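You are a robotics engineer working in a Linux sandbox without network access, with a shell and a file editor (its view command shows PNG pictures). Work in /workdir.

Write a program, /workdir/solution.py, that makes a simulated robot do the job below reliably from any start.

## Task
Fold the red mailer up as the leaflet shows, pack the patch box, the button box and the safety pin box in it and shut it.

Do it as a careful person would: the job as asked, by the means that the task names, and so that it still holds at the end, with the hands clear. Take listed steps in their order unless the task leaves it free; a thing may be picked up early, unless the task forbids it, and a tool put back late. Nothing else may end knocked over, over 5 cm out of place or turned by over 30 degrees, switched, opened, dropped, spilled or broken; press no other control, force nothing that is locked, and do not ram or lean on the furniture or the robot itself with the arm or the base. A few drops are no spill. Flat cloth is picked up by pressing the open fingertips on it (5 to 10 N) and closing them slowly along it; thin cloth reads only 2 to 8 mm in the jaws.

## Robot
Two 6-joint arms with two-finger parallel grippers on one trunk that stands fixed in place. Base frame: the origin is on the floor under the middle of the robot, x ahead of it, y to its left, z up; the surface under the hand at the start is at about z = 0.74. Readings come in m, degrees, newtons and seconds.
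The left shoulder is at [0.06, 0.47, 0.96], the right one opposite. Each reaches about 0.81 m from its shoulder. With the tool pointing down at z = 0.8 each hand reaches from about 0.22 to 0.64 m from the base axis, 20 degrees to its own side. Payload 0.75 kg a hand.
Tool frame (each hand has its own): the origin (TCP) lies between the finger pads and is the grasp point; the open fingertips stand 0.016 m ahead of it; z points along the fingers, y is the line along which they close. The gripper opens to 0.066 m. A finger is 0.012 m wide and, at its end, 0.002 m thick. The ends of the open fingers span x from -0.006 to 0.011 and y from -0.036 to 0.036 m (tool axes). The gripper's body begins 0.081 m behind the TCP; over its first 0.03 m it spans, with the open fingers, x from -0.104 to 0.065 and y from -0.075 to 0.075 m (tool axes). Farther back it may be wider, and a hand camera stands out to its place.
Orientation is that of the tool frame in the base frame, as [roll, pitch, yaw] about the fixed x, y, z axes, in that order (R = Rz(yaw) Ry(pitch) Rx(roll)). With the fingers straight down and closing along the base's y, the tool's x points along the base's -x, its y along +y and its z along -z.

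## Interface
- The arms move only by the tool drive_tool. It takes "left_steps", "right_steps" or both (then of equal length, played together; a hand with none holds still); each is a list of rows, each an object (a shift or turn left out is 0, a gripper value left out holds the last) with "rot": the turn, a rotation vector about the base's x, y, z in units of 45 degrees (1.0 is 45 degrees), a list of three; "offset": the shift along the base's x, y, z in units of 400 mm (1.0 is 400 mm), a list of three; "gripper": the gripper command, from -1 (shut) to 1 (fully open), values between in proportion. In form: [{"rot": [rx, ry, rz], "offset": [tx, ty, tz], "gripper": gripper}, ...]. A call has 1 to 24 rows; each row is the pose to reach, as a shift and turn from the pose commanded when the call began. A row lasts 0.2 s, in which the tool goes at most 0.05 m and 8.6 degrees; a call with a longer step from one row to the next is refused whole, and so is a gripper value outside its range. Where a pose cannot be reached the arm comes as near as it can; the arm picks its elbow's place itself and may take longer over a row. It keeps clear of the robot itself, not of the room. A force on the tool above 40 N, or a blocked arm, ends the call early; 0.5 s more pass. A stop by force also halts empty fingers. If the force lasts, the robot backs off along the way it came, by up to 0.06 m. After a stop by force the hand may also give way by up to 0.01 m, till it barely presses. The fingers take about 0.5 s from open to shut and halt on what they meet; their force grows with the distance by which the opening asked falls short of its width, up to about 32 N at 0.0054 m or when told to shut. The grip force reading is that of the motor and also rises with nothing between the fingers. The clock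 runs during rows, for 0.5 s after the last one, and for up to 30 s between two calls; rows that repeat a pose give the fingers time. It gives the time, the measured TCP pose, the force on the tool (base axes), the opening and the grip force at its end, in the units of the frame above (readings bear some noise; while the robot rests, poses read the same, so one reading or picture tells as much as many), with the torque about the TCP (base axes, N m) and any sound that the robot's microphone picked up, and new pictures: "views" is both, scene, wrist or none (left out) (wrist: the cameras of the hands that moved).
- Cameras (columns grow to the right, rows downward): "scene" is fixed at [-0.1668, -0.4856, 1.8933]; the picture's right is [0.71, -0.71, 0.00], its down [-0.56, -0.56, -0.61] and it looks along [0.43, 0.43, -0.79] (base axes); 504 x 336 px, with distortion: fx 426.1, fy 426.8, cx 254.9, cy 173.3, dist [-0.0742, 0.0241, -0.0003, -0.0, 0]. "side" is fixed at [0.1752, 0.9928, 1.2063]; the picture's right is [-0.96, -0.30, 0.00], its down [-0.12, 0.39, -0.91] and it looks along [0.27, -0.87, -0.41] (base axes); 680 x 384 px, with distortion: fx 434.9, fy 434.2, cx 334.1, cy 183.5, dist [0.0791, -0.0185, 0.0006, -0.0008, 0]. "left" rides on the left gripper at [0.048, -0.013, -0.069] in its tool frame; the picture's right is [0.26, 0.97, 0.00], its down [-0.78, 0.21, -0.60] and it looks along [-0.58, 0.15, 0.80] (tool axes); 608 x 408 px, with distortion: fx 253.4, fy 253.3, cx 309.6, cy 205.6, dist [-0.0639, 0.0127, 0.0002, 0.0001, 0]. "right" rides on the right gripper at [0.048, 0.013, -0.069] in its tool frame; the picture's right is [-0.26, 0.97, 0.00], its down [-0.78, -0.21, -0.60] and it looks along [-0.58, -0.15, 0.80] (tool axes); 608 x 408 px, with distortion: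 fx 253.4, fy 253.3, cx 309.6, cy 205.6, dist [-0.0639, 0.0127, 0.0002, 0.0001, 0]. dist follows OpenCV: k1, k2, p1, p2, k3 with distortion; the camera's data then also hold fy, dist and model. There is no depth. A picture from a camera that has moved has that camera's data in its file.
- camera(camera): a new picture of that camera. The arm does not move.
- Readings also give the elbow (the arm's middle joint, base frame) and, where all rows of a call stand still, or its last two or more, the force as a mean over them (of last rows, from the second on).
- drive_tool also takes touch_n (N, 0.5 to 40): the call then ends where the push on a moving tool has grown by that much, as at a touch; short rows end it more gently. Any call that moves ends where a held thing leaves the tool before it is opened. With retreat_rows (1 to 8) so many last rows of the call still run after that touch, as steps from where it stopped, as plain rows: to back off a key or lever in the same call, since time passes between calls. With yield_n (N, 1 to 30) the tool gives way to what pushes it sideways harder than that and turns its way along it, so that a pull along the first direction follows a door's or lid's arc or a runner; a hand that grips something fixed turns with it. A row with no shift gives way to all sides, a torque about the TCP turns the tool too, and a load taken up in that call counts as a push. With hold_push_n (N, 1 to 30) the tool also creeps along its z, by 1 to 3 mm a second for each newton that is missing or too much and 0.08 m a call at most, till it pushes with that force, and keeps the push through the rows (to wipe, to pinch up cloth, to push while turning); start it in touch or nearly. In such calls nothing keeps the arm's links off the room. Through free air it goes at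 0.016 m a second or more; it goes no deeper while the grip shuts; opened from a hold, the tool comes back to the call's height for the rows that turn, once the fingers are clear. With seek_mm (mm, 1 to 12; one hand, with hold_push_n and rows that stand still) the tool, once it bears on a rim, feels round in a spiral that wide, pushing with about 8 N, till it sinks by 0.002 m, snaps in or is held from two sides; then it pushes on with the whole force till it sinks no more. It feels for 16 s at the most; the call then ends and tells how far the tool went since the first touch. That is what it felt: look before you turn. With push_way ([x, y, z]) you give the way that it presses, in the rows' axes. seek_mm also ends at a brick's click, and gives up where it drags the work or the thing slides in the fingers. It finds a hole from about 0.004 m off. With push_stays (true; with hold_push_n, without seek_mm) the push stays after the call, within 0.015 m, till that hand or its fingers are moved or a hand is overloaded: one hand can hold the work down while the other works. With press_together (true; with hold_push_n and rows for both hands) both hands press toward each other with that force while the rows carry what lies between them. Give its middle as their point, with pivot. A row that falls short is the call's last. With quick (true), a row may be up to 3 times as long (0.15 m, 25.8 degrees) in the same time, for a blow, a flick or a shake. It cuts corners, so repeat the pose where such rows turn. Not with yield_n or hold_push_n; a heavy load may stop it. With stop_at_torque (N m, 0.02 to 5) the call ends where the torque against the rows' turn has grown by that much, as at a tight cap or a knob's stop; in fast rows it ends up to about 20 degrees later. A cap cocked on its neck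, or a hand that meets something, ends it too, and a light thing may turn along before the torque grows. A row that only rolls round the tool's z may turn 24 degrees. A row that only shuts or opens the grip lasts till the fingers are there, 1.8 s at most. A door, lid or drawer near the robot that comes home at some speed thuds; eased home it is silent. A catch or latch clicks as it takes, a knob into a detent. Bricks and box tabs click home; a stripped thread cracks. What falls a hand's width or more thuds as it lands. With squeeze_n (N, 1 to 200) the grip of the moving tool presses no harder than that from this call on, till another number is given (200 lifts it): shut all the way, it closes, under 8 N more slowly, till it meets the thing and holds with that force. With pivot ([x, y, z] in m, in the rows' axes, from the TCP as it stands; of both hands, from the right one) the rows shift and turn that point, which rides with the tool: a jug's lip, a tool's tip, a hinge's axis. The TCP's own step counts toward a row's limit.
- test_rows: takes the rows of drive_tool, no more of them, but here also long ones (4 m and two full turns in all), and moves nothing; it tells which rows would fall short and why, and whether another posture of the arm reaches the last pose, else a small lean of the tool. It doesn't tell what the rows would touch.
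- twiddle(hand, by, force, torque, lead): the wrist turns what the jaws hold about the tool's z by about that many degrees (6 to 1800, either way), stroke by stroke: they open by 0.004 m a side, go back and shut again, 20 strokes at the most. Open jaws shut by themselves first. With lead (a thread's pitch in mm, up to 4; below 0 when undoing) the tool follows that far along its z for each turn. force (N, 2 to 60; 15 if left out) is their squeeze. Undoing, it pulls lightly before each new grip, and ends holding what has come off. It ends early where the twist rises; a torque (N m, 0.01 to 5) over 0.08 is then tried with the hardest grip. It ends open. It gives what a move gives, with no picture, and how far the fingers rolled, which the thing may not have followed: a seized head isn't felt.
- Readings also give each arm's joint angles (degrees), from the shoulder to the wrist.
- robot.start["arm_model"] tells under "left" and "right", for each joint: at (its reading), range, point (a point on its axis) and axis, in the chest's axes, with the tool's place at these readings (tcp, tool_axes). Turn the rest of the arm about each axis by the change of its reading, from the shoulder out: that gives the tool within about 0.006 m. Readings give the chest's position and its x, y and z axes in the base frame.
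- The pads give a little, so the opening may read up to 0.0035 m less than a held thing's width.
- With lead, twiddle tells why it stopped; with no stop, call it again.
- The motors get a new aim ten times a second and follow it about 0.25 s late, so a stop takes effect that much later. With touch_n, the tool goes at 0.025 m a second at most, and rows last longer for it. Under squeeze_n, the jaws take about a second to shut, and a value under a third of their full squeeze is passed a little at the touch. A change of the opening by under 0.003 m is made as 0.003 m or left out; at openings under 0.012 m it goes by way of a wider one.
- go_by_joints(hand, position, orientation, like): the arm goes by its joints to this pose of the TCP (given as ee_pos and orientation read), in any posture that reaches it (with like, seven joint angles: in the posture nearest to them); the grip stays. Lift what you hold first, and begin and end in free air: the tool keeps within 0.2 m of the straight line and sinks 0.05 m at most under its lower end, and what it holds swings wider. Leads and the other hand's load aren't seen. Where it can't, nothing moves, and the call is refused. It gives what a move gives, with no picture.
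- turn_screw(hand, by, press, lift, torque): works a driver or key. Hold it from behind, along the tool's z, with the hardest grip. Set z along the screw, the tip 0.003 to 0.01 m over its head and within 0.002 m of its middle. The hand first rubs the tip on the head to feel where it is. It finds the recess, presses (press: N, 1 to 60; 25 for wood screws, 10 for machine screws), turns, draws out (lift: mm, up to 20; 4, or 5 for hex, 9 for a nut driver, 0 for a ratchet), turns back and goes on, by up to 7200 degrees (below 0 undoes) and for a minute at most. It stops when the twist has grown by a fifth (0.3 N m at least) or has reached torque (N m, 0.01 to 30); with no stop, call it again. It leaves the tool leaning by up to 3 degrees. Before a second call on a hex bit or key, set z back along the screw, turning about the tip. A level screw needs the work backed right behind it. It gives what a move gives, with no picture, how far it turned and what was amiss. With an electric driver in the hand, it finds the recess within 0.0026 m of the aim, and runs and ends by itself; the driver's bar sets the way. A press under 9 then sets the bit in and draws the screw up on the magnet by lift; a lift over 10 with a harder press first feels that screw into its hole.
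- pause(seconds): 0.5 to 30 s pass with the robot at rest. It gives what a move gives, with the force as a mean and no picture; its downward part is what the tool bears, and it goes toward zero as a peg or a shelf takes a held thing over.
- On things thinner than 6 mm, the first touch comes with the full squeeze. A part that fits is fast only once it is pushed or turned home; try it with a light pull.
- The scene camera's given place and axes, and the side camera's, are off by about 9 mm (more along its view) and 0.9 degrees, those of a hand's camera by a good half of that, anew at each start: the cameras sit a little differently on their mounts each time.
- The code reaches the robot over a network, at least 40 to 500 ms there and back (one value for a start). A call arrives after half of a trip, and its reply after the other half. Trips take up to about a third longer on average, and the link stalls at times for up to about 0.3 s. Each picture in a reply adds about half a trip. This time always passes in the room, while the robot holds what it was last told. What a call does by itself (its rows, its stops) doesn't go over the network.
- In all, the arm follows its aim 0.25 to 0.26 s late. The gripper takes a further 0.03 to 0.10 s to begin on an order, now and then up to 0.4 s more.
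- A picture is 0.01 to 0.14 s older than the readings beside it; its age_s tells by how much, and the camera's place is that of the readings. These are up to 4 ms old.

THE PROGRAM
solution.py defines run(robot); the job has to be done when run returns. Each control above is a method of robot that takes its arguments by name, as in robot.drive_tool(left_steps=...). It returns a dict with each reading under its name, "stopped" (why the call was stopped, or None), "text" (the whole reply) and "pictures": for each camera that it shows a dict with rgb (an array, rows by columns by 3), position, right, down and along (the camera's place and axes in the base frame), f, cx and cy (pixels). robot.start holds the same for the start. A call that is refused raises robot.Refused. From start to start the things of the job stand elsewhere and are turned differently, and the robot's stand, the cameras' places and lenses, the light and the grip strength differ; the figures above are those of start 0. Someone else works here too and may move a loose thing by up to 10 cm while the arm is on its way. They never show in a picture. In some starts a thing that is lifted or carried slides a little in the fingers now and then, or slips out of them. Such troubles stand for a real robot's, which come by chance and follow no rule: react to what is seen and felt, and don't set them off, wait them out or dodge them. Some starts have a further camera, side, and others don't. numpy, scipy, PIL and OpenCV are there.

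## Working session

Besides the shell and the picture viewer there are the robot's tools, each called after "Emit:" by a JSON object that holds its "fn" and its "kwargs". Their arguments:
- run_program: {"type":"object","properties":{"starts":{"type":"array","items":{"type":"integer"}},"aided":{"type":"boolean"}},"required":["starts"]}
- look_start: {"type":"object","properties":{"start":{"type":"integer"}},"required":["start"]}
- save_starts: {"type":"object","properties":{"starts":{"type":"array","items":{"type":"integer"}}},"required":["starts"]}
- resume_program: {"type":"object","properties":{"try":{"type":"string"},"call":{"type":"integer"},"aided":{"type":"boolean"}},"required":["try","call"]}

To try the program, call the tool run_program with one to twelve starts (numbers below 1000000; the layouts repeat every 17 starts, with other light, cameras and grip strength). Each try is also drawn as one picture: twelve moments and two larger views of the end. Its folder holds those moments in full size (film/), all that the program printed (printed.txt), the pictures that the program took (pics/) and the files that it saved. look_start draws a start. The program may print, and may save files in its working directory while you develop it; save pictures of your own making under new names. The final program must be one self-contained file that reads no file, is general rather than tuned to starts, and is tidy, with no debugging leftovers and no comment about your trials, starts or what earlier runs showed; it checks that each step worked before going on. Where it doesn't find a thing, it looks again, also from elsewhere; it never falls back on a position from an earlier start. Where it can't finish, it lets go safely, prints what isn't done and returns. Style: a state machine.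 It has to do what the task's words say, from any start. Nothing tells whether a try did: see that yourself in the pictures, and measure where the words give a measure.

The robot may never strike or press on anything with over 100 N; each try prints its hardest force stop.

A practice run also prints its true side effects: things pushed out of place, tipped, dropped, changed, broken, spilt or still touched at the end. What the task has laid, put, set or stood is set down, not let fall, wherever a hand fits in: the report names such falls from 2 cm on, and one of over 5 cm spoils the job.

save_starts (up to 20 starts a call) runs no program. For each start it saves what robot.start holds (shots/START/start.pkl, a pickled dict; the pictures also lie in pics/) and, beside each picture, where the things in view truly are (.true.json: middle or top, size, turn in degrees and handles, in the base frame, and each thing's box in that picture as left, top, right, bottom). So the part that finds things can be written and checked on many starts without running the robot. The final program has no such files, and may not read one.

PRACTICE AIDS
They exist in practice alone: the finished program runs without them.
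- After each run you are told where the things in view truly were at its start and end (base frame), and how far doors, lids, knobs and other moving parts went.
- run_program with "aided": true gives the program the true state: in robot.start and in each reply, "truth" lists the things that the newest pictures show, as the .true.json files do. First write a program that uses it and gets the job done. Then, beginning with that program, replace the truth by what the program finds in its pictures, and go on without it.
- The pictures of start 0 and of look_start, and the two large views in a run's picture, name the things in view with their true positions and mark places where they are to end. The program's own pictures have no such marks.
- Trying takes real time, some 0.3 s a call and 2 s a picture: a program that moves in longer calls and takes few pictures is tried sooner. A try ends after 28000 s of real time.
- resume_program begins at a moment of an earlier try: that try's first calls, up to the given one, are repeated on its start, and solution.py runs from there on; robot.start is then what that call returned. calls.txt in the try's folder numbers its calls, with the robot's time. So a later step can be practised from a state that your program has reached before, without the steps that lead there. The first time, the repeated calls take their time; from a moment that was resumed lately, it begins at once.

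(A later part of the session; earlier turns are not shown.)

```bash
cd /workdir; cat src/f_boxes.py src/g_job.py
```

```text
STATIONS = [Place(*v) for v in ((0.44, 0.165, 29), (0.43, 0.17, 30), (0.43, 0.18, 33))]
SEARCH = ((0.42, -0.06), (0.45, -0.25), (0.3, -0.2), (0.36, 0.06))
GAP, FINGERS = (0.004, 0.0095), (-0.015, 0.013)
ROW = {'patch box': 1, 'button box': -1}
PACKING = aim(0, 10, 180)
ROW_END = 80
ROOM = A([[-51, -83], [60, 83]])


class Boxes(Bench):
    """The steps that move the three boxes, all with the right hand."""

    def __init__(self, robot):
        super().__init__(robot)
        self.cartons = make_cartons()
        self.station, self.parked, self.carried, self.trail = None, set(), None, []

    def clear(self, poses, gap=0.01, angles=None, place=None):
        """Whether the open hand stays this far off the mailer in these poses."""
        P = np.vstack([p + HAND_POINTS @ R.T for p, R, *_ in poses])
        return gap_to_mailer(P, place or self.place, angles or self.angles) > gap

    def look_over(self, target, swing):
        """Pictures of this part of the table from the right hand and the fixed camera."""
        pose = self.gaze(self.right, target, swing, 8, 0, 0.3)
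        if pose is None or not self.clear([pose]):
            return []
        self.rig.jump(self.right, pose)
        views = self.rig.look(self.right, self.scene)
        self.free |= bare_table(views[0])
        return views

    def look_for(self, box):
        """Searches for a box, first where it was last seen."""
        targets = ([] if box.centre is None else [box.centre]) + [A([x, y, TABLE]) for x, y in SEARCH]
        for swing, target in itertools.product((40, -30), targets):
            self.rest(self.right)
            if box.find(self.look_over(target, swing)):
                return
        raise Trouble(f'the {box.name} cannot be found')

    def find_boxes(self):
        views = [view for x, y in SEARCH[:3] for view in self.look_over(A([x, y, TABLE]), 40)]
        for box in self.cartons:
            if not box.find(views):
                self.look_for(box)
            self.free |= box.covers(CELLS, (0.012, 0.012))
        self.free = cv2.morphologyEx(self.free.astype('uint8'), cv2.MORPH_CLOSE, np.ones((3, 3))) > 0
        self.station = self.choose_station()
        return True

    def choose_station(self):
        """Where the front and back walls are folded: the first place at which the blank's far half has room."""
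        room = clearance(self.free)

        def margin(place):
            P = RIM @ place.R.T + place.t
            return min(cells(room, P[P[:, 0] > 0.45]).min(), 0.018)

        return max(STATIONS, key=margin)

    def packing_grasp(self, box, gap=0.0, angles=None, place=None):
        """Axes with which the hand can take a box and carry it into the mailer, or None."""
        place = place or self.place
        goal = place.at(0, 0, 100), place.R @ PACKING
        for azimuth in sorted((wrap(box.yaw), wrap(box.yaw + 180)), key=lambda a: abs(a + 40)):
            R = aim(azimuth, 10, 180)
            poses = [(box.centre + EZ * up, R) for up in (-0.003, 0.04)]
            if abs(azimuth) < 165 and self.right.reaches(poses + [goal]) and self.clear(poses, gap, angles, place):
                return R
        return None

    def spots(self, box):
        """The box in all places that keep out of the folding's way and from which it can be packed, the best first."""
        X, Y, _ = np.moveaxis(MIDDLE.local(CELLS), -1, 0)
        taken = ~self.free | ((abs(X) < 72) & (Y > -300)) | under_mailer(self.station.local(CELLS) / 1000, margin=0.015)
        room, found = clearance(~taken), []
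        for x, y, yaw in itertools.product(np.arange(0.24, 0.61, 0.01), np.arange(-0.37, -0.15, 0.008), (0, -90)):
            spot = box.moved(A([x, y, TABLE + box.size[2] / 2]), yaw)
            spare = cells(room, spot.footprint()).min()
            if spare > 0.007 and self.packing_grasp(spot, 0.015, TRAY, MIDDLE) is not None:
                found.append((math.hypot(x - 0.5, y + 0.27) - 3 * min(spare, 0.02), spot))
        return [spot for _, spot in sorted(found, key=lambda pair: pair[0])]

    def plan_parking(self, waiting):
        """The place for the first of these boxes that leaves room for the rest, or None."""
        def apart(spots, other):
            return [(spot, P) for spot, P in spots if not other.covers(P, GAP).any()]

        def first(choices):
            return next((spot for spot, _ in choices[0]
                         if len(choices) == 1 or first([apart(spots, spot) for spots in choices[1:]])), None)

        choices = [[(spot, spot.footprint(GAP)) for spot in self.spots(box)] for box in waiting]
        for i, other in itertools.product(range(len(waiting)), self.cartons):
            if other not in waiting[:i + 1]:
                choices[i] = apart(choices[i], other)
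        return first(choices)

    def hover(self, box, choose):
        """Brings the open hand over a box and makes sure of its place; choose() gives the hand's axes."""
        arm, sure = self.right, False
        for _ in range(5):
            R, thought = choose(), box.centre
            if R is None:
                return None
            self.rig.jump(arm, (thought + EZ * 0.07, R))
            self.rig.move(arm, (thought + EZ * 0.04, R, OPEN))
            views = self.rig.look(arm)
            seen = box.fit(views, box.centre, box.yaw) or box.find(views)
            if not (seen or sure):
                self.look_for(box)
            near = np.linalg.norm(box.centre - thought) < 0.012
            if near and (seen or sure):
                return choose()
            sure = near
        return None

    def pick(self, box, R):
        """Takes the box by its long sides and lifts it a little."""
        arm, at = self.right, box.centre - EZ * 0.003
        self.rig.move(arm, (at + EZ * 0.018, R, box.size[1] + 0.014))
        self.rig.settle(arm)
        self.rig.move(arm, (at, R, None), step=0.006, touch_n=16)
        self.rig.move(arm, *[(at, R, 0)] * 3, squeeze_n=10)
        if not self.has(box):
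            self.back_off(arm)
            return False
        self.carried, self.trail = box, []
        self.carry((at + EZ * 0.028, R), step=0.012)
        return True

    def carry(self, *poses, **options):
        """Takes the carried box through these poses and remembers the way back."""
        for p, R, *_ in poses:
            self.trail.append(self.right.goal)
            self.rig.move(self.right, (p, R, 0), carrying=True, **options)

    def put_back(self):
        """Returns a box that is still in the hand to where it was picked up."""
        box, self.carried = self.carried, None
        if box and self.has(box):
            self.rig.move(self.right, *((*pose, 0) for pose in self.trail[::-1]), step=0.012)
            self.back_off(self.right)

    def has(self, box):
        return self.pinches(self.right, box.size[1] * 1000 - 5, box.size[1] * 1000 + 3)

    def set_down(self, box, centre, R, spare):
        """Lowers the carried box to this place and opens the fingers by the spare width."""
        arm = self.right
        p, axes = arm.tip()
        yaw = math.degrees(math.atan2(axes[1, 1], axes[0, 1])) - 90
        if box.fit(self.rig.look(arm), p + EZ * 0.003, yaw, held=True):
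            centre = centre - R[:, 0] * (axes[:, 0] @ (box.centre - p - EZ * 0.003)) * [1, 1, 0]
        if not self.has(box):
            raise Stopped(arm, f'the {box.name} has slipped out')
        at = centre - EZ * 0.0035
        self.carry((A([*at[:2], p[2]]), R), (at + EZ * 0.018, R), step=0.02)
        self.rig.settle(arm)
        self.carry((at, R), step=0.005)
        self.carried = None
        self.rig.move(arm, *[(at, R, box.size[1] + spare)] * 2, squeeze_n=200)
        self.rig.move(arm, (at + EZ * 0.02, R, None), (A([*at[:2], max(p[2], TABLE + 0.05)]), R, None), step=0.015)
        box.centre, box.yaw, box.pitch = centre, math.degrees(math.atan2(R[1, 1], R[0, 1])) - 90, 0

    def slide(self, box, R, move, offset=(0, 0, 0), height=0.05):
        """Presses on top of a box with the fingertips and slides it; the fingers go farther, since they slip."""
        arm, start = self.right, box.centre + offset + EZ * (box.size[2] / 2 + 0.0049 * abs(R[2, 0]))
        end = start + 1.3 * move + 0.004 * unit(move)
        self.rig.move(arm, (start + EZ * height, R, 0.016), (start + EZ * 0.006, R, None))
        self.rig.settle(arm)
        self.rig.move(arm, (start, R, None), (start, R, None, -EZ * 8), (end, R, None, -EZ * 8), (end, R, None),
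                      (end + EZ * 0.01, R, None), step=0.005)
        self.rig.move(arm, (end + EZ * height, R, OPEN))
        box.centre = box.centre + move

    def has_room(self, box, margin=(0, 0)):
        """Whether a box, grown by this margin, keeps off the other boxes."""
        P = box.footprint(margin)
        return not any(other.covers(P).any() for other in self.cartons if other.name != box.name)

    def plan_slide(self, box, grasp):
        """The hand's axes and the shortest move for sliding a box to where grasp(box) finds a way to take it."""
        for length, way in itertools.product((0.03, 0.06, 0.09, 0.13), range(0, 360, 30)):
            move = rz(way) @ EX * length
            track = [box.moved(box.centre + move * share, box.yaw) for share in (0.3, 0.7, 1, 1.3)]
            P = np.vstack([spot.footprint() for spot in track]) * [1, 1, 0] + EZ * (TABLE + CARD / 2)
            if (cells(self.free, P).mean() < 0.9 or gap_to_mailer(P, self.place, self.angles) < 0
                    or not all(map(self.has_room, track)) or any(grasp(spot) is None for spot in track[1:])):
                continue
            for tilt, swing, roll in itertools.product((15, 30, 45), (180, 135, 225, 90, 270), (0, 180)):
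                R = aim(way + swing, tilt, roll)
                poses = [(box.centre + shift, R) for shift in (EZ * 0.07, EZ * 0.01, EZ * 0.01 + 1.3 * move)]
                if self.right.reaches(poses) and self.clear(poses, 0.004):
                    return R, move
        return None, None

    def fetch(self, box, grasp):
        """Picks a box up with the axes grasp(box), after sliding it to a better place if need be; gives those axes."""
        for _ in range(4):
            R = self.hover(box, lambda: grasp(box))
            if R is not None:
                return R if self.pick(box, R) else None
            if self.hover(box, lambda: self.plan_slide(box, grasp)[0]) is not None:
                self.slide(box, *self.plan_slide(box, grasp))
            elif grasp(box) is None:
                break
        raise Trouble(f'the {box.name} is out of reach')

    def park(self, box):
        """Sets a box aside, out of the way of the folding."""
        arm, waiting = self.right, [box] + [b for b in self.cartons if b is not box and b.name not in self.parked]
        spot = self.plan_parking(waiting)
        if spot is None:
            raise Trouble('there is no room to set the boxes aside')

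        def ways(lying):
            """The axes with which the hand can take the box as it lies, and those with which it can set it down."""
            for tilt, start, end in itertools.product((10, -10, 22, -22, -32), (lying.yaw, lying.yaw + 180),
                                                      (spot.yaw, spot.yaw + 180)):
                first, last = aim(start, tilt, 180), aim(end, tilt, 180)
                poses = [(lying.centre + EZ * 0.07, first), (lying.centre - EZ * 0.003, first), (spot.centre, last)]
                if abs(wrap(end - start)) < 150 and self.has_room(lying, FINGERS) and arm.reaches(poses):
                    return first, last
            return None, None

        if self.fetch(box, lambda lying: ways(lying)[0]) is None:
            return False
        if not self.has_room(spot, GAP):
            self.put_back()
            return False
        final = ways(box)[1]
        self.carry((spot.centre + EZ * 0.025, final))
        self.set_down(box, spot.centre, final, 0.012)
        self.parked.add(box.name)
        return box.fit(self.rig.look(arm), box.centre, box.yaw)

    def corners(self, box):
        """The least and the greatest X and Y of a box in the mailer's frame."""
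        P = self.place.local(box.footprint())[:, :2]
        return P.min(0), P.max(0)

    def look_inside(self, *boxes):
        """Measures the mailer and boxes that have been put into it."""
        y = np.clip(self.place.local(boxes[0].centre)[1] / 2, -25, 20)
        self.go(self.right, ((-5, y, 110), PACKING, 66))
        self.survey(self.right, self.left)
        views = self.rig.look(self.right)
        return all([box.fit(views, box.centre, box.yaw) or box.find(views, CARD) for box in boxes])

    def pack(self, box):
        """Carries a box round the lid's wing and sets it down in the mailer, as far to its side as the fingers allow."""
        arm = self.right
        self.hands_off()
        if box.name not in self.parked and self.look_inside(box) and self.packed(box):
            return True
        if box.name in ROW:
            y = 18 if ROW[box.name] > 0 else -27
        else:
            y = (self.corners(self.cartons[0])[0][1] + self.corners(self.cartons[1])[1][1]) / 2
        self.jump(arm, ((-20, -260, 120), PACKING))
        self.go(arm, ((self.place.local(box.centre)[0], -265, 90), PACKING, 66))
        if self.fetch(box, self.packing_grasp) is None:
            return False
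        self.parked.discard(box.name)
        way = (self.place.local(box.centre)[0], -250, 35), (-5, -240, 35), (-5, -150, 100), (0, y, 100)
        self.carry(*(self.place.pose(point, PACKING) for point in way))
        self.set_down(box, self.place.at(3, y, 11), self.place.R @ PACKING, 0.012 if box.name in ROW else 0.004)
        return self.look_inside(box) and self.packed(box)

    def packed(self, box):
        return np.all(abs(self.place.local(box.centre)[:2]) < (55, 88))

    def shove(self, box, side, way):
        """Pushes a packed box by so many millimetres toward its side, with the back of the shut fingers."""
        arm, (x, y, _) = self.right, self.place.local(box.centre)
        touch = y - side * (box.size[1] * 500 + 6)

        def at(beyond, z):
            return (x + 2, touch + side * beyond, z), rz(4 * side) @ PACKING, 0

        self.hold(self.left, on_wall)
        self.go(arm, at(-10, 100), at(-10, 30))
        self.go(arm, at(-10, 9), at(way - 1.5, 9), step=0.006)
        lag = side * (at(way, 9)[0][1] - self.place.local(arm.tip()[0])[1])
        self.go(arm, at(way - 1.5 + max(lag, 0), 9), step=0.003)
        self.go(arm, at(way - 10, 12), at(way - 10, 100))
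        box.centre, box.yaw = self.place.at(x, y + side * way, 11), self.place.yaw

    def stow(self, box):
        """Pushes a packed box out to its end of the row, which leaves room for the fingers in the middle."""
        side = ROW[box.name]
        for _ in range(4):
            low, high = self.corners(box)
            way = ROW_END - max(side * low[1], side * high[1])
            if way < 2.5:
                return True
            self.shove(box, side, way)
            if not self.look_inside(box):
                break
        return False

    def tidy_row(self):
        """Slides any packed box back that lies where the lid's flaps will come down."""
        for _ in range(6):
            if not self.look_inside(*self.cartons[::-1]):
                return False
            overs = [np.maximum(ROOM[0] - low, 0) - np.maximum(high - ROOM[1], 0)
                     for low, high in map(self.corners, self.cartons)]
            over, box = max(zip(overs, self.cartons), key=lambda pair: abs(pair[0]).max())
            if not over.any():
                self.go(self.right, ((-20, -260, 120), PACKING, 66))
                return True
            side, move = ROW.get(box.name, 0), self.place.R @ [*(over + 3 * np.sign(over)), 0] / 1000
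            self.hold(self.left, on_wall)
            self.slide(box, self.place.R @ aim(30 * side, 18, 180), move, self.place.R @ A([0, -0.012 * side, 0]), 0.08)
        return False
State = collections.namedtuple('State', 'name step arguments creases fallback', defaults=((), None, None))


class Job(Folds, Boxes):
    """The state machine.

    When a state's step works, the next state follows. When it fails, the creases that it may have changed are
    measured again, and its fallback state follows, or else the same one."""

    def states(self):
        L, R = self.left, self.right
        patch, button, pins = self.cartons
        table = [State('find the blank', self.take_sights, [(8, 6)]), State('find the boxes', self.find_boxes)]
        table += [State(f'set the {box.name} aside', self.park, [box]) for box in (button, patch, pins)]
        table += [State('slide the blank', self.bring_to_station, [], []),
                  State('measure the blank', self.take_sights, [(4, 8)]),
                  State('lift the wing', self.lift_wing, [], []),
                  State('fold the back wall', self.fold_back_wall, [], ['back', 'lid'], 'lift the wing'),
                  State('lift the front edge', self.lift_front_edge, [], []),
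                  State('fold the front wall', self.fold_front_wall, [], ['front'], 'lift the front edge'),
                  State('shift the tray', self.shift_tray, [], [])]
        table += [State(f'fold the {arm.side} {wall} ear', self.fold_ear, [arm, wall], [arm.side[0] + wall[0] + 'e'])
                  for arm in (L, R) for wall in ('front', 'back')]
        table += [State('lean the lid back', self.lean_lid_back, [R], []),
                  State('right the front wall', self.right_front_wall, [R], [])]
        for arm in (R, L):
            wall, creases = f'the {arm.side} wall', [arm.side[0] + k for k in 'oti']
            table += [State('raise ' + wall, self.raise_side_wall, [arm], creases[:1]),
                      State('roll ' + wall, self.roll_side_wall, [arm], creases),
                      State('lock ' + wall, self.lock_side_wall, [arm], creases, 'roll ' + wall)]
        table += [State('press the right wall home', self.lock_side_wall, [R], [])]
        for box in (patch, button):
            table += [State(f'pack the {box.name}', self.pack, [box], []),
                      State(f'stow the {box.name}', self.stow, [box], [])]
        table += [State(f'pack the {pins.name}', self.pack, [pins], []),
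                  State('tidy the row of boxes', self.tidy_row, [], []),
                  State('fold the tuck flap', self.fold_tuck, [R], ['tuck']),
                  State('fold the right wing', self.fold_wing, [R], ['rw']),
                  State('fold the left wing', self.fold_wing, [L], ['lw']),
                  State('shut the lid', self.shut_lid, [L], ['lid', 'tuck'])]
        return table

    def bring_to_station(self):
        """Slides the blank to where both hands can work on its front and back walls."""
        for slack in (1, 1, 1.1, 1.2, 1.3):
            self.drag(self.station)
            if self.place.near(self.station, 0.009 * slack, 3 * slack):
                return True
        return False

    def attempt(self, state):
        """Runs the step of a state, and frees the hand if that is stopped."""
        try:
            return state.step(*state.arguments)
        except Stopped as stop:
            print(f'Stopped while trying to {state.name}: {stop}')
            self.put_back()
            self.back_off(stop.arm)
            return False

    def work(self, index=0):
        table = self.states()
        names, failures = [state.name for state in table], collections.Counter()
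        try:
            while index < len(table):
                state = table[index]
                if self.attempt(state):
                    index += 1
                    continue
                failures[state.name] += 1
                if failures[state.name] == 4:
                    raise Trouble(f'could not {state.name}')
                if state.creases is not None:
                    self.attempt(State('look at the mailer', self.review, [state.creases]))
                index = names.index(state.fallback or state.name)
        except (Trouble, Stopped) as trouble:
            print(f'Gave up: {trouble}. Not done: {", ".join(names[index:])}.')
        self.finish()

    def finish(self):
        """Lets go of everything and takes both hands away."""
        for step, arguments in ((self.put_back, []), (self.hands_off, []), (self.rest, [self.left]),
                                (self.rest, [self.right])):
            try:
                step(*arguments)
            except Stopped as stop:
                print(f'Stopped while taking the hands away: {stop}')


def run(robot):
    Job(robot).work()
```

```bash
cd /workdir; sed -n '88,112p' runs/063_start13/out.txt | cut -c1-220; echo; cat runs/063_start14/out.txt | cut -c1-220
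```

```text
    pat (0.382 0.065 2) err [-0.  4.  0.  0.]; but (0.507 -0.275 -0) err [ 4.  6.  0. -0.]; saf (0.588 -0.273 -1) err [ 3.  7.  0. -1.]
[574] t=1043 #27 pack the button box
   [588] width 44.8
   [595] width 44.8
   [609] survey (0.380 0.010 2) err 0.7 3.3 0.5 h459/873 v0.8 front=89/89 back=90/89 lid=-16/-15
    pat (0.382 0.065 2) err [-0.  4.  0.  0.]; but (0.382 -0.015 2) err [-1.  4.  1.  0.]; saf (0.588 -0.273 -1) err [ 3.  7.  0. -1.]
[611] t=1096 #28 stow the button box
   [623] survey (0.380 0.010 2) err 0.3 3.8 0.4 h341/734 v0.9 front=89/89 back=90/89 lid=-16/-15
   [634] survey (0.380 0.010 2) err 0.4 3.8 0.4 h342/735 v0.9 front=89/89 back=90/89 lid=-16/-15
    pat (0.382 0.065 2) err [-0.  4.  0.  0.]; but (0.385 -0.040 2) err [-0.  5. -0.  0.]; saf (0.588 -0.273 -1) err [ 3.  7.  0. -1.]
[636] t=1127 #29 pack the safety pin box
   [650] width 38.9
   [657] width 38.9
   [672] survey (0.380 0.010 2) err 0.7 3.7 0.4 h456/871 v0.8 front=89/89 back=90/89 lid=-16/-15
   [674] no fit safety pin box
    pat (0.382 0.065 2) err [-1.  3.  0.  0.]; but (0.385 -0.040 2) err [-0.  7. -0. -1.]; saf (0.384 0.011 3) err [-3.  4.  0. -0.]
   FAILED pack the safety pin box front=89 back=89 lid=-15 lfe=90 lbe=90 lo=90 lt=90 li=89 rfe=90 rbe=90 ro=90 rt=89 ri=90
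   [680] survey (0.380 0.010 2) err 0.7 4.8 0.5 h804/1042 v0.7 front=90/89 back=90/89 lid=-15/-15
[680] t=1187 #29 pack the safety pin box
   [685] survey (0.380 0.010 2) err 0.8 3.6 0.4 h465/874 v0.8 front=89/89 back=91/89 lid=-16/-15
   [687] no fit safety pin box
   [693] no fit safety pin box
   [693] no fit safety pin box
Gave up: the safety pin box is out of reach. Not done: pack the safety pin box, tidy the row of boxes, fold the tuck flap, fold the right wing, fold the left wing, shut the lid.
real time 1701 s

[0] t=0 #0 find the blank
   sights [2, 8, 5] fingers [8, 5] miss 0.46 (0.422 0.334 4) err 4.3 -5.0 -0.6 [ 1.3  0.2 -0.3 -2.4 -1.6  1.2] [ 0.1  0.3 -0.  -3.3  2.1 -0.1]
[50] t=66 #1 find the boxes
    pat (0.445 -0.020 -82) err [ 2. -6.  2. -1.]; but (0.345 0.011 -71) err [ 2. -4.  2. -1.]; saf (0.544 -0.000 66) err [ 1. -5. -1.  2.]
[62] t=78 #2 set the button box aside
   [70] width 44.8
   [74] width 44.8
    pat (0.445 -0.020 -82) err [ 2. -6.  2. -1.]; but (0.507 -0.275 -1) err [-3. -8. -2. -1.]; saf (0.544 -0.000 66) err [ 1. -5. -1.  2.]
[84] t=119 #3 set the patch box aside
   [93] width 50.7
   [97] width 50.7
    pat (0.539 -0.204 -0) err [-3. -8. -1. -1.]; but (0.507 -0.275 -1) err [-3. -8. -2. -1.]; saf (0.544 -0.000 66) err [ 1. -5. -1.  2.]
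[107] t=156 #4 set the safety pin box aside
   [111] no fit safety pin box
Gave up: the safety pin box is out of reach. Not done: set the safety pin box aside, slide the blank, measure the blank, lift the wing, fold the back wall, lift the front edge, fold the front wall, shift the tray, fold t
real time 200 s
```

```bash
cd /workdir; cat src/b2_models.py src/d_bench.py
```

```text
def fit_shape(views, shape, x, slack, reaches):
    """Fits the parameters x of a jointed shape to its edges in several pictures, which may each be a little off.

    Gives the parameters, their spread, and for each edge point that was sought its part and if it was hit."""
    start, x, size = A(x, float), A(x, float), len(x)
    views = [copy.copy(view) for view in views]
    slack = np.concatenate([slack, *(np.repeat(view.slack, 3) for view in views)])
    gone = np.zeros(len(slack))
    for reach in reaches:
        Rs, ts = shape.frames(x)
        nudged = [shape.frames(x + e * 1e-4) for e in np.eye(size)]
        dR, dt = A([R - Rs for R, _ in nudged]) / 1e-4, A([t - ts for _, t in nudged]) / 1e-4
        rows, misses, parts, seen = [np.zeros((0, len(slack)))], [[]], [[]], [np.zeros(0, bool)]
        for i, view in enumerate(views):
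            pixels = int(np.clip(view.K[0, 0] * reach / np.linalg.norm(ts[0] - view.t), 3, 45))
            for rate, part, P, along, outward in shape.edges(view, Rs, ts):
                if len(P) == 0:
                    continue
                Q = (P - view.t) @ view.R
                uv, n = view.normals(Q, along @ view.R, outward @ view.R)
                found, good = find_edges(view, uv, n, pixels, rate)
                G = view.gradients(Q, n)
                local = np.einsum('nj,njk->nk', P - ts[part], Rs[part])
                J = np.zeros((len(P), len(slack)))
                J[:, :size] = np.einsum('nj,mnj->nm', G @ view.R.T,
                                        np.einsum('mnjk,nk->mnj', dR[:, part], local) + dt[:, part])
                J[:, size + 6 * i:size + 6 * i + 6] = -np.hstack([G, np.cross(Q, G)])
                rows.append(J[good])
                misses.append(np.sum((found - uv) * n, 1)[good])
                parts.append(part)
                seen.append(good)
        J, miss, step = np.vstack(rows), np.concatenate(misses), np.zeros(len(slack))
        for _ in range(8):
            left = miss - J @ step
            scale = max(0.6, 1.5 * np.median(abs(left))) if len(left) else 1
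            weight = 1 / (1 + (left / scale) ** 2) ** 2 / (2 * scale) ** 2
            info = J.T @ (J * weight[:, None]) + np.diag(slack ** -2.0)
            step = np.linalg.solve(info, J.T @ (weight * miss) - gone / slack ** 2)
        gone += step
        x = start + gone[:size]
        for view, v in zip(views, step[size:].reshape(-1, 6)):
            view.t, view.R = view.t + view.R @ v[:3], view.R @ rotm(v[3:])
    hit = np.concatenate(seen)
    hit[hit.copy()] = abs(miss - J @ step) < 1.2
    return x, np.sqrt(np.diag(np.linalg.inv(info)))[:size], np.concatenate(parts).astype(int), hit


class Mailer:
    """The mailer as a jointed shape; its parameters are x, y, yaw and the angles of all creases."""

    names = list(PANELS)
    hulls = [cv2.convexHull(p[3].astype('float32'))[:, 0].astype(float) for p in PANELS.values()]
    part, points, normals, creased = outline_points()

    def frames(self, x):
        place, frames = Place(*x[:3]), panel_frames(dict(zip(self.names[1:], x[3:]))).values()
        return A([place.R @ R for R, _ in frames]), A([place.t + place.R @ (t + R[:, 2] * CARD / 2) for R, t in frames])

    def depth(self, eye, rays, Rs, ts):
        """How far along each ray the first panel lies."""
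        first = np.full(len(rays), np.inf)
        for hull, R, t in zip(self.hulls, Rs, ts):
            origin, way = (eye - t) @ R, rays @ R
            far = -origin[2] / (way[:, 2] + 1e-12)
            out = (np.roll(hull, -1, 0) - hull)[:, ::-1] * [1, -1]
            within = np.all((origin[:2] + way[:, :2] * far[:, None]) @ out.T < np.sum(out * hull, 1), 1)
            first = np.where(within & (far > 0), np.minimum(first, far), first)
        return first

    def edges(self, view, Rs, ts):
        """The edges in view: those with no card behind them, and cut edges that show as lines on card."""
        R = Rs[self.part]
        P = np.einsum('njk,nk->nj', R, self.points) + ts[self.part]
        out, up = np.einsum('njk,nk->nj', R, self.normals), R[:, :, 2]
        along, ray, far = np.cross(up, out), P - view.t, np.linalg.norm(P - view.t, axis=1)
        across = np.cross(along, ray)
        across *= (np.sign(np.sum(across * out, 1)) / np.linalg.norm(across, axis=1))[:, None]
        pixel, band = far / view.K[0, 0], CARD * abs(np.sum(across * up, 1))
        facing = (np.sum(ray * out, 1) < 0) & ~self.creased
        inner, here, close, outer = (self.depth(view.t, ray + across * (gap + k * pixel)[:, None], Rs, ts) * far - far
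                                     for gap, k in ((0, -3), (-0.0002, 0), (0.0006, 0), (CARD / 2, 2.5)))
        outer = np.minimum(close, outer)
        shown = (here > -0.003) & np.isfinite(inner) & view.sees(P)
        rim = shown & np.isinf(outer)
        line = shown & facing & (outer > 0.008) & ~rim & (band > 0.5 * pixel) & (band < 6.5 * pixel)
        edge = P + across * np.where(self.creased, CARD / 2, band * np.where(facing, -0.1, 0.5))[:, None]
        return [(card_on_light, self.part[rim], edge[rim], along[rim], across[rim]),
                (cut_on_card, self.part[line], P[line], along[line], across[line])]

    def belied(self, view, x):
        """For each panel, at how many points of its outline the picture has table inside or card outside."""
        _, part, P, _, across = self.edges(view, *self.frames(x))[0]
        if len(P) == 0:
            return np.zeros(len(self.names))
        step = across * 4 * np.linalg.norm(P - view.t, axis=1, keepdims=True) / view.K[0, 0]
        inner, outer = view.sample(view.project(A([P - step, P + step])))
        return np.bincount(part, is_table(inner) | (is_card(outer) & (outer[:, 0] > 45)), len(self.names))


def fit_mailer(views, place, angles, loose, far=0.012):
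    """The mailer's place and crease angles as the pictures show them; loose: how far each angle may be off."""
    shape = Mailer()
    creases = shape.names[1:]
    x, spread, part, hit = fit_shape(
        views, shape, [place.x, place.y, place.yaw] + [angles.get(k, 0) for k in creases],
        [far, far, far * 300] + [loose.get(k, 0.7) for k in creases], (far, far * 0.6, 0.005, 0.003, 0.002))
    wrong = sum(shape.belied(view, x) for view in views)
    return dict(place=Place(*x[:3]), angles=dict(zip(creases, x[3:])), wrong=dict(zip(shape.names, wrong)),
                vague=max(spread[0], spread[1], spread[2] / 500), hits=int(hit.sum()), sought=len(hit),
                score=hit.sum() - wrong.sum())


def amend(views, best, loose):
    """Improves a fit that the pictures belie, by trying other places and other angles for the creases in question."""
    for _ in range(5):
        place, angles, creases = best['place'], best['angles'], set()
        for panel in (panel for panel, count in best['wrong'].items() if count > 10):
            while panel:
                creases.add(panel)
                panel = PANELS[panel][0]
        fits = [fit_mailer(views, place, angles | {crease: angles[crease] + change}, loose | {crease: 6})
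                for crease in creases - {'base'} for change in (-11, 11)]
        if sum(best['wrong'].values()) > 50:
            fits += [fit_mailer(views, Place(*(A([place.x, place.y, place.yaw]) + change)), angles, loose)
                     for sign in (1, -1) for change in sign * np.diag([0.012, 0.012, 6])]
        fit = max(fits, key=lambda other: other['score'], default=best)
        if fit['score'] < best['score'] + 15:
            break
        best = fit
    return best


class Carton:
    """One of the small boxes as a shape; its parameters are its place, its yaw and its pitch."""

    def __init__(self, name, size, paint):
        self.name, self.size, self.paint = name, A(size) / 1000, paint
        self.centre, self.yaw, self.pitch = None, 0.0, 0.0

    def frames(self, x):
        return A([rz(x[3]) @ rot(EY, x[4])]), A([x[:3]])

    def edges(self, view, Rs, ts):
        """The edges of its silhouette."""
        eye, half, found = (view.t - ts[0]) @ Rs[0], self.size / 2, []
        for i, j, k in ((0, 1, 2), (1, 2, 0), (2, 0, 1)):
            for a, b in ((1, 1), (1, -1), (-1, 1), (-1, -1)):
                if (a * eye[j] > half[j]) != (b * eye[k] > half[k]):
                    out = a * np.eye(3)[j] + b * np.eye(3)[k]
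                    for s in np.arange(0.003 - half[i], half[i] - 0.002, 0.003):
                        found.append((out * half + s * np.eye(3)[i], np.eye(3)[i], out))
        P, along, out = (A(column) @ Rs[0].T for column in zip(*found))
        seen = view.sees(P + ts[0])
        return [(self.on_ground, np.zeros(seen.sum(), int), P[seen] + ts[0], along[seen], out[seen])]

    def on_ground(self, c):
        """Rates each step of the profiles c as a change from this box to the table or to card."""
        own = self.paint(c)
        ground, inside = (is_table(c) | is_card(c)) & ~own, own | is_white(c)
        ok = (inside[:, :-14] | inside[:, 2:-12] | inside[:, 4:-10]) & ground[:, 12:-2] & ground[:, 14:]
        tint = c / (c.sum(2, keepdims=True) + 12)
        score = np.where(ok, abs(tint[:, 5:-9] - tint[:, 9:-5]).sum(2), -9)
        beyond = tint[np.arange(len(c)), score.argmax(1) + 13]
        return score, 500 * abs(tint - beyond[:, None]).sum(2)

    def footprint(self, margin=(0, 0)):
        """Points that cover its outline from above."""
        x, y = self.size[:2] / 2 + margin
        grid = np.stack(np.meshgrid(np.linspace(-x, x, 9), np.linspace(-y, y, 5), [0]), -1).reshape(-1, 3)
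        return self.centre + grid @ rz(self.yaw).T

    def moved(self, centre, yaw):
        other = copy.copy(self)
        other.centre, other.yaw = centre, yaw
        return other

    def covers(self, P, margin=(0, 0)):
        """Which of the points lie over or under it."""
        return np.all(abs((P - self.centre) @ rz(self.yaw))[..., :2] < self.size[:2] / 2 + margin, -1)

    def fit(self, views, centre, yaw, held=False):
        """Takes the pose that the pictures show near the given one, if they show the box there."""
        fits = [fit_shape(views, self, [*centre, yaw, self.pitch if held else 0],
                          [far, far, 0.008 if held else 0.002, 8, 10 if held else 0.3], (far, far * 0.6, 0.003, 0.002))
                for far in (0.008, 0.018)]
        x, spread, _, hit = max(fits, key=lambda fit: fit[3].sum())
        if hit.sum() < (20 if held else 30) or max(spread[:2]) > 0.003:
            return False
        self.centre, self.yaw, self.pitch = x[:3], x[3], x[4]
        return True

    def find(self, views, height=0.0):
        """Searches the pictures for it, lying flat at this height over the table."""
        top = TABLE + height + self.size[2]
        own, other = np.zeros((2, *GRID.shape[:2]), 'float32')
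        for view in views:
            c = from_above(view, top)
            paint = self.paint(c)
            own += paint
            other += 0.5 * is_white(c) - ((is_table(c) | is_card(c)) & ~paint)
        half = self.size[:2] / 2
        for _ in range(3):
            score, centre, yaw = best_match(own + other, lambda P: np.where(
                np.all(abs(P) < half, -1), 1, -0.5 * np.all(abs(P) < half + 0.012, -1)), 0.07, range(0, 180, 6),
                cv2.blur(own, (15, 15)) > 0.08)
            if centre is None:
                break
            if self.fit(views, [*centre, top - self.size[2] / 2], yaw):
                return True
            own[np.linalg.norm(GRID - centre, axis=2) < 0.05] = 0
        return False


def from_above(view, height=TABLE):
    """The colours that a picture shows on a level plane, cell by cell; black where it does not see."""
    P = CELLS + EZ * (height - TABLE)
    steep = view.t[2] - height > 0.4 * np.linalg.norm(P - view.t, axis=2)
    return view.sample(view.project(P)) * (view.sees(P) & steep)[..., None]


def best_match(evidence, template, radius, yaws, allowed=True):
    """The score, the place and the yaw at which a template agrees best with the evidence on the grid."""
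    span = np.arange(-round(radius / CELL), round(radius / CELL) + 1) * CELL
    P, best = np.stack(np.meshgrid(span, span, indexing='ij'), -1), (0, None, None)
    for yaw in yaws:
        kernel = template(P @ rz(yaw)[:2, :2]).astype('float32')
        score = cv2.filter2D(evidence.astype('float32'), -1, kernel, borderType=cv2.BORDER_CONSTANT) * allowed
        if score.max() > best[0]:
            best = score.max(), GRID[np.unravel_index(score.argmax(), score.shape)], yaw
    return best


def under_mailer(P, names=PANELS, margin=0.0):
    """Which of the points, given in metres in the mailer's frame, lie on these panels of the flat blank."""
    within = np.zeros(P.shape[:-1], bool)
    for name, hull in zip(Mailer.names, Mailer.hulls):
        if name in names:
            out = A([unit(d) for d in np.roll(hull, -1, 0) - hull])[:, ::-1] * [1, -1]
            within |= np.all(P[..., :2] @ out.T < np.sum(out * hull, 1) + margin, -1)
    return within


def gap_to_mailer(P, place, angles):
    """How near the points come to any panel."""
    P, gap = place.local(P) / 1000, np.inf
    for hull, (R, t) in zip(Mailer.hulls, panel_frames(angles).values()):
        Q, out = (P - t) @ R, A([unit(d) for d in np.roll(hull, -1, 0) - hull])[:, ::-1] * [1, -1]
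        beside = (Q[:, :2] @ out.T - np.sum(out * hull, 1)).max(1)
        gap = min(gap, np.hypot(np.maximum(beside, 0), Q[:, 2] - CARD / 2).min() - CARD / 2)
    return gap


def find_blank(views):
    """Searches the pictures for the flat blank."""
    evidence = sum(is_card(c) * 1.0 - is_table(c) for c in map(from_above, views))
    score, centre, yaw = best_match(evidence, lambda P: under_mailer(P, margin=0.001), 0.33, range(-180, 180, 4))
    return Place(*centre, yaw) if score * CELL ** 2 > 0.04 else None


def bare_table(view):
    """The cells of the grid in which a picture shows the table's own colour."""
    c = cv2.blur(from_above(view), (2, 2))
    tint, green = c / (c.sum(2, keepdims=True) + 1e-6) - 1 / 3, is_table(c)
    if green.sum() < 500:
        return green & False
    usual = np.median(tint[green], 0)
    return green & (np.linalg.norm(tint - usual, axis=2) < 0.55 * np.linalg.norm(usual))


def cells(grid, P):
    """The values of a grid at these points."""
    i, j = np.moveaxis(np.round((P[..., :2] - GRID[0, 0]) / CELL).astype(int), -1, 0)
    return grid[np.clip(i, 0, grid.shape[0] - 1), np.clip(j, 0, grid.shape[1] - 1)]


def clearance(free):
    """How far each cell of a grid lies from the nearest one that is not free."""
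    return cv2.distanceTransform(free.astype('uint8'), cv2.DIST_L2, 5) * CELL


def make_cartons():
    return [Carton('patch box', (95, 52, 16), is_yellow), Carton('button box', (70, 46, 16), is_blue),
            Carton('safety pin box', (60, 40, 16), is_green)]


MIDDLE = Place(0.38, 0.01, 0)
TRAY = dict(front=88, back=88, lid=-13, lfe=90, lbe=90, rfe=90, rbe=90, lo=90, lt=90, li=90, ro=90, rt=90, ri=90)
UPRIGHT = 87.3
FRONT_VIEW = (-130, 100, 200), aim(0, 2, 90)
SIGHTS = ((0, 10, 0, 0.3), (-35, 20, -40, 0.24), (35, 20, 40, 0.24), (0, 35, 0, 0.2), (-60, 5, 30, 0.3),
          (60, 5, -30, 0.3), (-20, 25, 70, 0.22), (20, 25, -70, 0.22))


def carried(panel, angles, point, R, *rest):
    """A pose that is given on the flat blank, taken along with this panel."""
    return (on(panel, point, angles), panel_frames(angles)[panel][0] @ R, *rest)


def lower_at(point, R, grip):
    """The pose that puts the lower of the two fingertips at this point."""
    return point + R[:, 1] * np.sign(R[2, 1]) * grip / 2, R, grip


def behind(mm, point, R, *rest):
    """The same pose, drawn back along the fingers."""
    return (point - R[:, 2] * mm, R, *rest)


def pressing(point, R, grip, force):
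    """The two poses in which a hand meets something from above and then bears down on it."""
    return [(point, R, grip), (point, R, grip, -EZ * force)]


def on_flat_wall(s, angles):
    """A hold on an inner side wall of the flat blank. A hold is the way to its place and the moves made there."""
    R = aim(30, 40)
    return [((-10, s * 205, z), R, 66) for z in (70, 15)], pressing((-10, s * 205, 6.2), R, 66, 20)


def on_base(s, angles):
    """A hold on the base, astride a pair of ears."""
    R = aim(0, 0, 180)
    way = [((x, s * y, z), R, 66) for x, y, z in ((-60, 150, 160), (-15, 85, 130), (-15, 85, 12))]
    return way, pressing((-15, s * 85, 3), R, 66, 18)


def on_front_wall(s, angles):
    """A hold that pinches the front wall from above and sets it upright."""
    found, upright = (carried('front', dict(front=a), (-113, s * 60, 1.5), aim(0, 90, -90 * s))
                      for a in (angles['front'], UPRIGHT - 1))
    way = [((-80, s * 150, 160), found[1], 36), behind(60, *found, 36), (*found, 36)]
    return way, [(*found, 0)] * 3 + pressing(*upright, 0, 5)


def on_back_ear(s, angles):
    """A hold on the base, in which the fingers have first pinched the back ear and so drawn the back wall upright."""
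    R, spot = aim(0, 12, 180), A([10, s * 95, 5])
    found = spot + EZ * 48 * max(0, cosd(angles['back']) - cosd(UPRIGHT))
    way = [((-60, s * 150, 160), R, 40), ((-12, s * 95, 115), R, 40), (found + [-2, 0, 10], R, 40), (found, R, 40)]
    return way, [(found, R, 0)] * 3 + pressing(spot, R, 0, 15)


def round_wall(s, angles):
    """A hold that pinches a finished side wall from above."""
    R = aim(0, 0, 180)
    way = [((x, s * y, z), R, 40) for x, y, z in ((-60, 150, 160), (-25, 95, 130), (-25, 95, 50))]
    return way, [((-25, s * 95, 50), R, 0)] * 2 + pressing((-25, s * 95, 50), R, 0, 12)


def round_front(s, angles):
    """A hold that pinches the front wall of the finished tray from above, clear of the lid and its flaps."""
    R = rot(EY, 90) @ aim(0, 90, -90 * s)
    way = [((x, s * y, z), R, 30) for x, y, z in ((-85, 150, 150), (-66, 35, 110), (-59, 35, 85), (-59, 35, 54))]
    return way, [((-59, s * 35, 54), R, 0)] * 2 + pressing((-59, s * 35, 54), R, 0, 14)


def on_wall(s, angles):
    """A hold on top of a finished side wall, from outside."""
    R = aim(-90 * s, 62)
    return [((-10, s * y, z), R, 66) for y, z in ((144, 105), (94, 88))], pressing((-10, s * 94, 80.3), R, 66, 12)


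class Bench:
    """What is known of the table and the things on it, with the moves and looks that all steps share."""

    def __init__(self, robot):
        self.rig = Rig(robot)
        self.left, self.right = self.rig.arms
        self.scene = SceneCamera(robot.start)
        self.place, self.places = None, []
        self.angles = dict.fromkeys(Mailer.names[1:], 0.0)
        self.free = np.zeros(GRID.shape[:2], bool)
        self.holds = {}

    def go(self, arm, *path, **options):
        self.rig.move(arm, *(self.place.pose(*pose) for pose in path), **options)

    def jump(self, arm, pose, flip=False):
        p, R, *_ = self.place.pose(*pose)
        self.rig.jump(arm, (p, R), flipped(arm.inverse(p - R @ TIP_IN_TOOL, R)) if flip else None)

    def other(self, arm):
        return self.left if arm is self.right else self.right

    def rest(self, arm):
        """Takes the hand up and out of the way."""
        self.rig.jump(arm, (A([0.3, arm.s * 0.4, 1.0]), aim(0, 0)))

    def stand_by(self, arm):
        """Takes the hand to where its camera looks into the mailer from the side."""
        self.jump(arm, ((-30, arm.s * 215, 185), aim(-90 * arm.s, 30)))
        if arm.grip < OPEN:
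            self.rig.move(arm, (None, None, OPEN))

    def hold(self, arm, grasp):
        """Has this hand hold the mailer in the given way, and takes the other hand off it."""
        if self.holds.get(arm.side, (None,))[0] is not grasp:
            self.let_go(arm)
            way, contact = ([self.place.pose(*pose) for pose in part] for part in grasp(arm.s, self.angles))
            self.rig.jump(arm, way[0])
            self.rig.move(arm, *way)
            self.rig.settle(arm)
            self.holds[arm.side] = grasp, [contact[-1][:3], *[(*contact[-1][:2], way[-1][2])] * 2, *way[::-1]]
            self.rig.move(arm, *contact, step=0.005)
        self.let_go(self.other(arm))

    def let_go(self, arm):
        if arm.side in self.holds:
            self.rig.move(arm, *self.holds.pop(arm.side)[1])
            self.stand_by(arm) if self.place.near(MIDDLE, 0.08, 20) else self.rest(arm)

    def hands_off(self):
        for arm in self.rig.arms:
            self.let_go(arm)

    def back_off(self, arm):
        """Frees a hand from whatever it was doing."""
        self.holds.pop(arm.side, None)
        p, R = arm.tip()
        grip = min(arm.width + 0.014, OPEN)
        self.rig.move(arm, (p, R, grip), (p - R[:, 2] * 0.09, R, grip), step=0.012, squeeze_n=200)
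        self.rig.move(arm, (arm.goal[0] + EZ * max(0, 0.9 - arm.goal[0][2]), R, grip))

    def gaze(self, arm, target, swing, tilt, roll, height):
        """A pose within reach from which the hand's camera sees the target, or the table short of it."""
        toward = unit((target - arm.shoulder) * [1, 1, 0])
        R = aim(math.degrees(math.atan2(toward[1], toward[0])) + swing, tilt, roll)
        ray = R @ [-0.22, 0, 0.975]
        p = target + ray * height / ray[2] - R @ [0.044, 0, -0.085]
        for short in np.arange(0, 0.4, 0.02):
            pose = p - toward * short, R
            if 0.25 < pose[0][0] < 0.54 and arm.reaches([pose]):
                return pose
        return None

    def spot_blank(self):
        """Searches the table for the flat blank, first with the fixed camera and then with the hands'."""
        for eyes in ([self.scene], [self.scene, *self.rig.arms]):
            views = self.rig.look(*eyes)
            self.place = find_blank(views)
            if self.place and fit_blank(views[0], self.place):
                return views[0]
        return None

    def take_sights(self, counts):
        """Looks at the flat blank from many sides, which calibrates arms and cameras and maps the free table."""
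        for arm in self.rig.arms:
            self.rest(arm)
        first = self.spot_blank()
        if first is None:
            return False
        eyes, index, looks = (self.scene, *self.rig.arms), len(self.places), [(self.scene, None, first)]
        for arm, count in zip(self.rig.arms, counts):
            for way in SIGHTS[:count]:
                pose = self.gaze(arm, self.place.at(20, arm.s * 50, 0), *way)
                if pose:
                    self.rig.jump(arm, pose)
                    view, = self.rig.look(arm)
                    looks.append((arm, arm.q, view))
                    arm.find_fingers(view)
            self.rest(arm)
        looks.append((self.scene, None, *self.rig.look(self.scene)))
        places = self.places + [self.place]
        for _ in range(2):
            for eye in eyes:
                eye.sights = [s for s in eye.sights if s[1] < index]
            for eye, q, view in looks:
                view.t, view.R = eye.camera(q)
                sight(eye, q, view, places[index], index)
            places, miss = calibrate(eyes, places)
        for arm in self.rig.arms:
            arm.goal = arm.tip(arm.aim)
        if miss > 2 or len(self.left.sights) < 4:
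            return False
        self.place, self.places = places[index], places
        for eye, q, view in looks:
            view.t, view.R = eye.camera(q)
            self.free |= bare_table(view)
        self.free |= under_mailer(self.place.local(CELLS) / 1000, margin=0.008)
        return True

    def survey(self, *arms, **guesses):
        """Measures the mailer's place and creases; guesses: sets of angles to try for creases that were moved."""
        loose = {k: 1.0 if abs(a) < 4 else 3.0 for k, a in self.angles.items()} | dict.fromkeys(guesses, 10.0)
        starts = [dict(zip(guesses, values)) for values in zip(*guesses.values())] or [{}]
        views = self.rig.look(self.scene, *arms)

        def likeliest(place, angles):
            fits = [fit_mailer(views, place, angles | start, loose) for start in starts]
            return max(fits, key=lambda fit: fit['score'] + 12 * (fit is fits[0]))

        first = likeliest(self.place, self.angles)
        best = amend(views, first, loose)
        if best['score'] < 0.2 * best['sought'] or best['vague'] > 0.002:
            best = amend(views, self.search(views, best, loose), loose)
        if best is not first:
            best = max(likeliest(best['place'], best['angles']), best, key=lambda fit: fit['score'] - 12 * (fit is best))
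        self.place = best['place']
        for crease, angle in best['angles'].items():
            if crease in ('front', 'back', 'lid', *guesses) or crease[-1] == 'e' or abs(angle - self.angles[crease]) > 8:
                self.angles[crease] = angle
        return best

    def review(self, creases):
        """After a failure, measures the mailer afresh, taking nothing for granted about these creases."""
        self.hands_off()
        if self.place.near(MIDDLE, 0.08, 20):
            arms = self.rig.arms
            for arm in arms:
                self.stand_by(arm)
        else:
            arms = [self.left]
            self.rest(self.right)
            self.jump(self.left, FRONT_VIEW)
        self.survey(*arms)
        for crease in creases:
            self.survey(*arms, **{crease: (self.angles[crease], *range(0, 110, 18))})

    def search(self, views, best, loose):
        """Looks for a mailer that is not where it was left."""
        for dx, dy in itertools.product(np.arange(-0.09, 0.1, 0.03), repeat=2):
            fit = fit_mailer(views, Place(self.place.x + dx, self.place.y + dy, self.place.yaw), best['angles'],
                             loose, 0.025)
            best = fit if fit['score'] > best['score'] + 40 else best
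        if best['hits'] < 40:
            raise Trouble('the mailer cannot be made out')
        return best

    def pinches(self, arm, low, high):
        """Whether the opening of the hand lies between these millimetres."""
        return low < arm.width * 1000 < high
```

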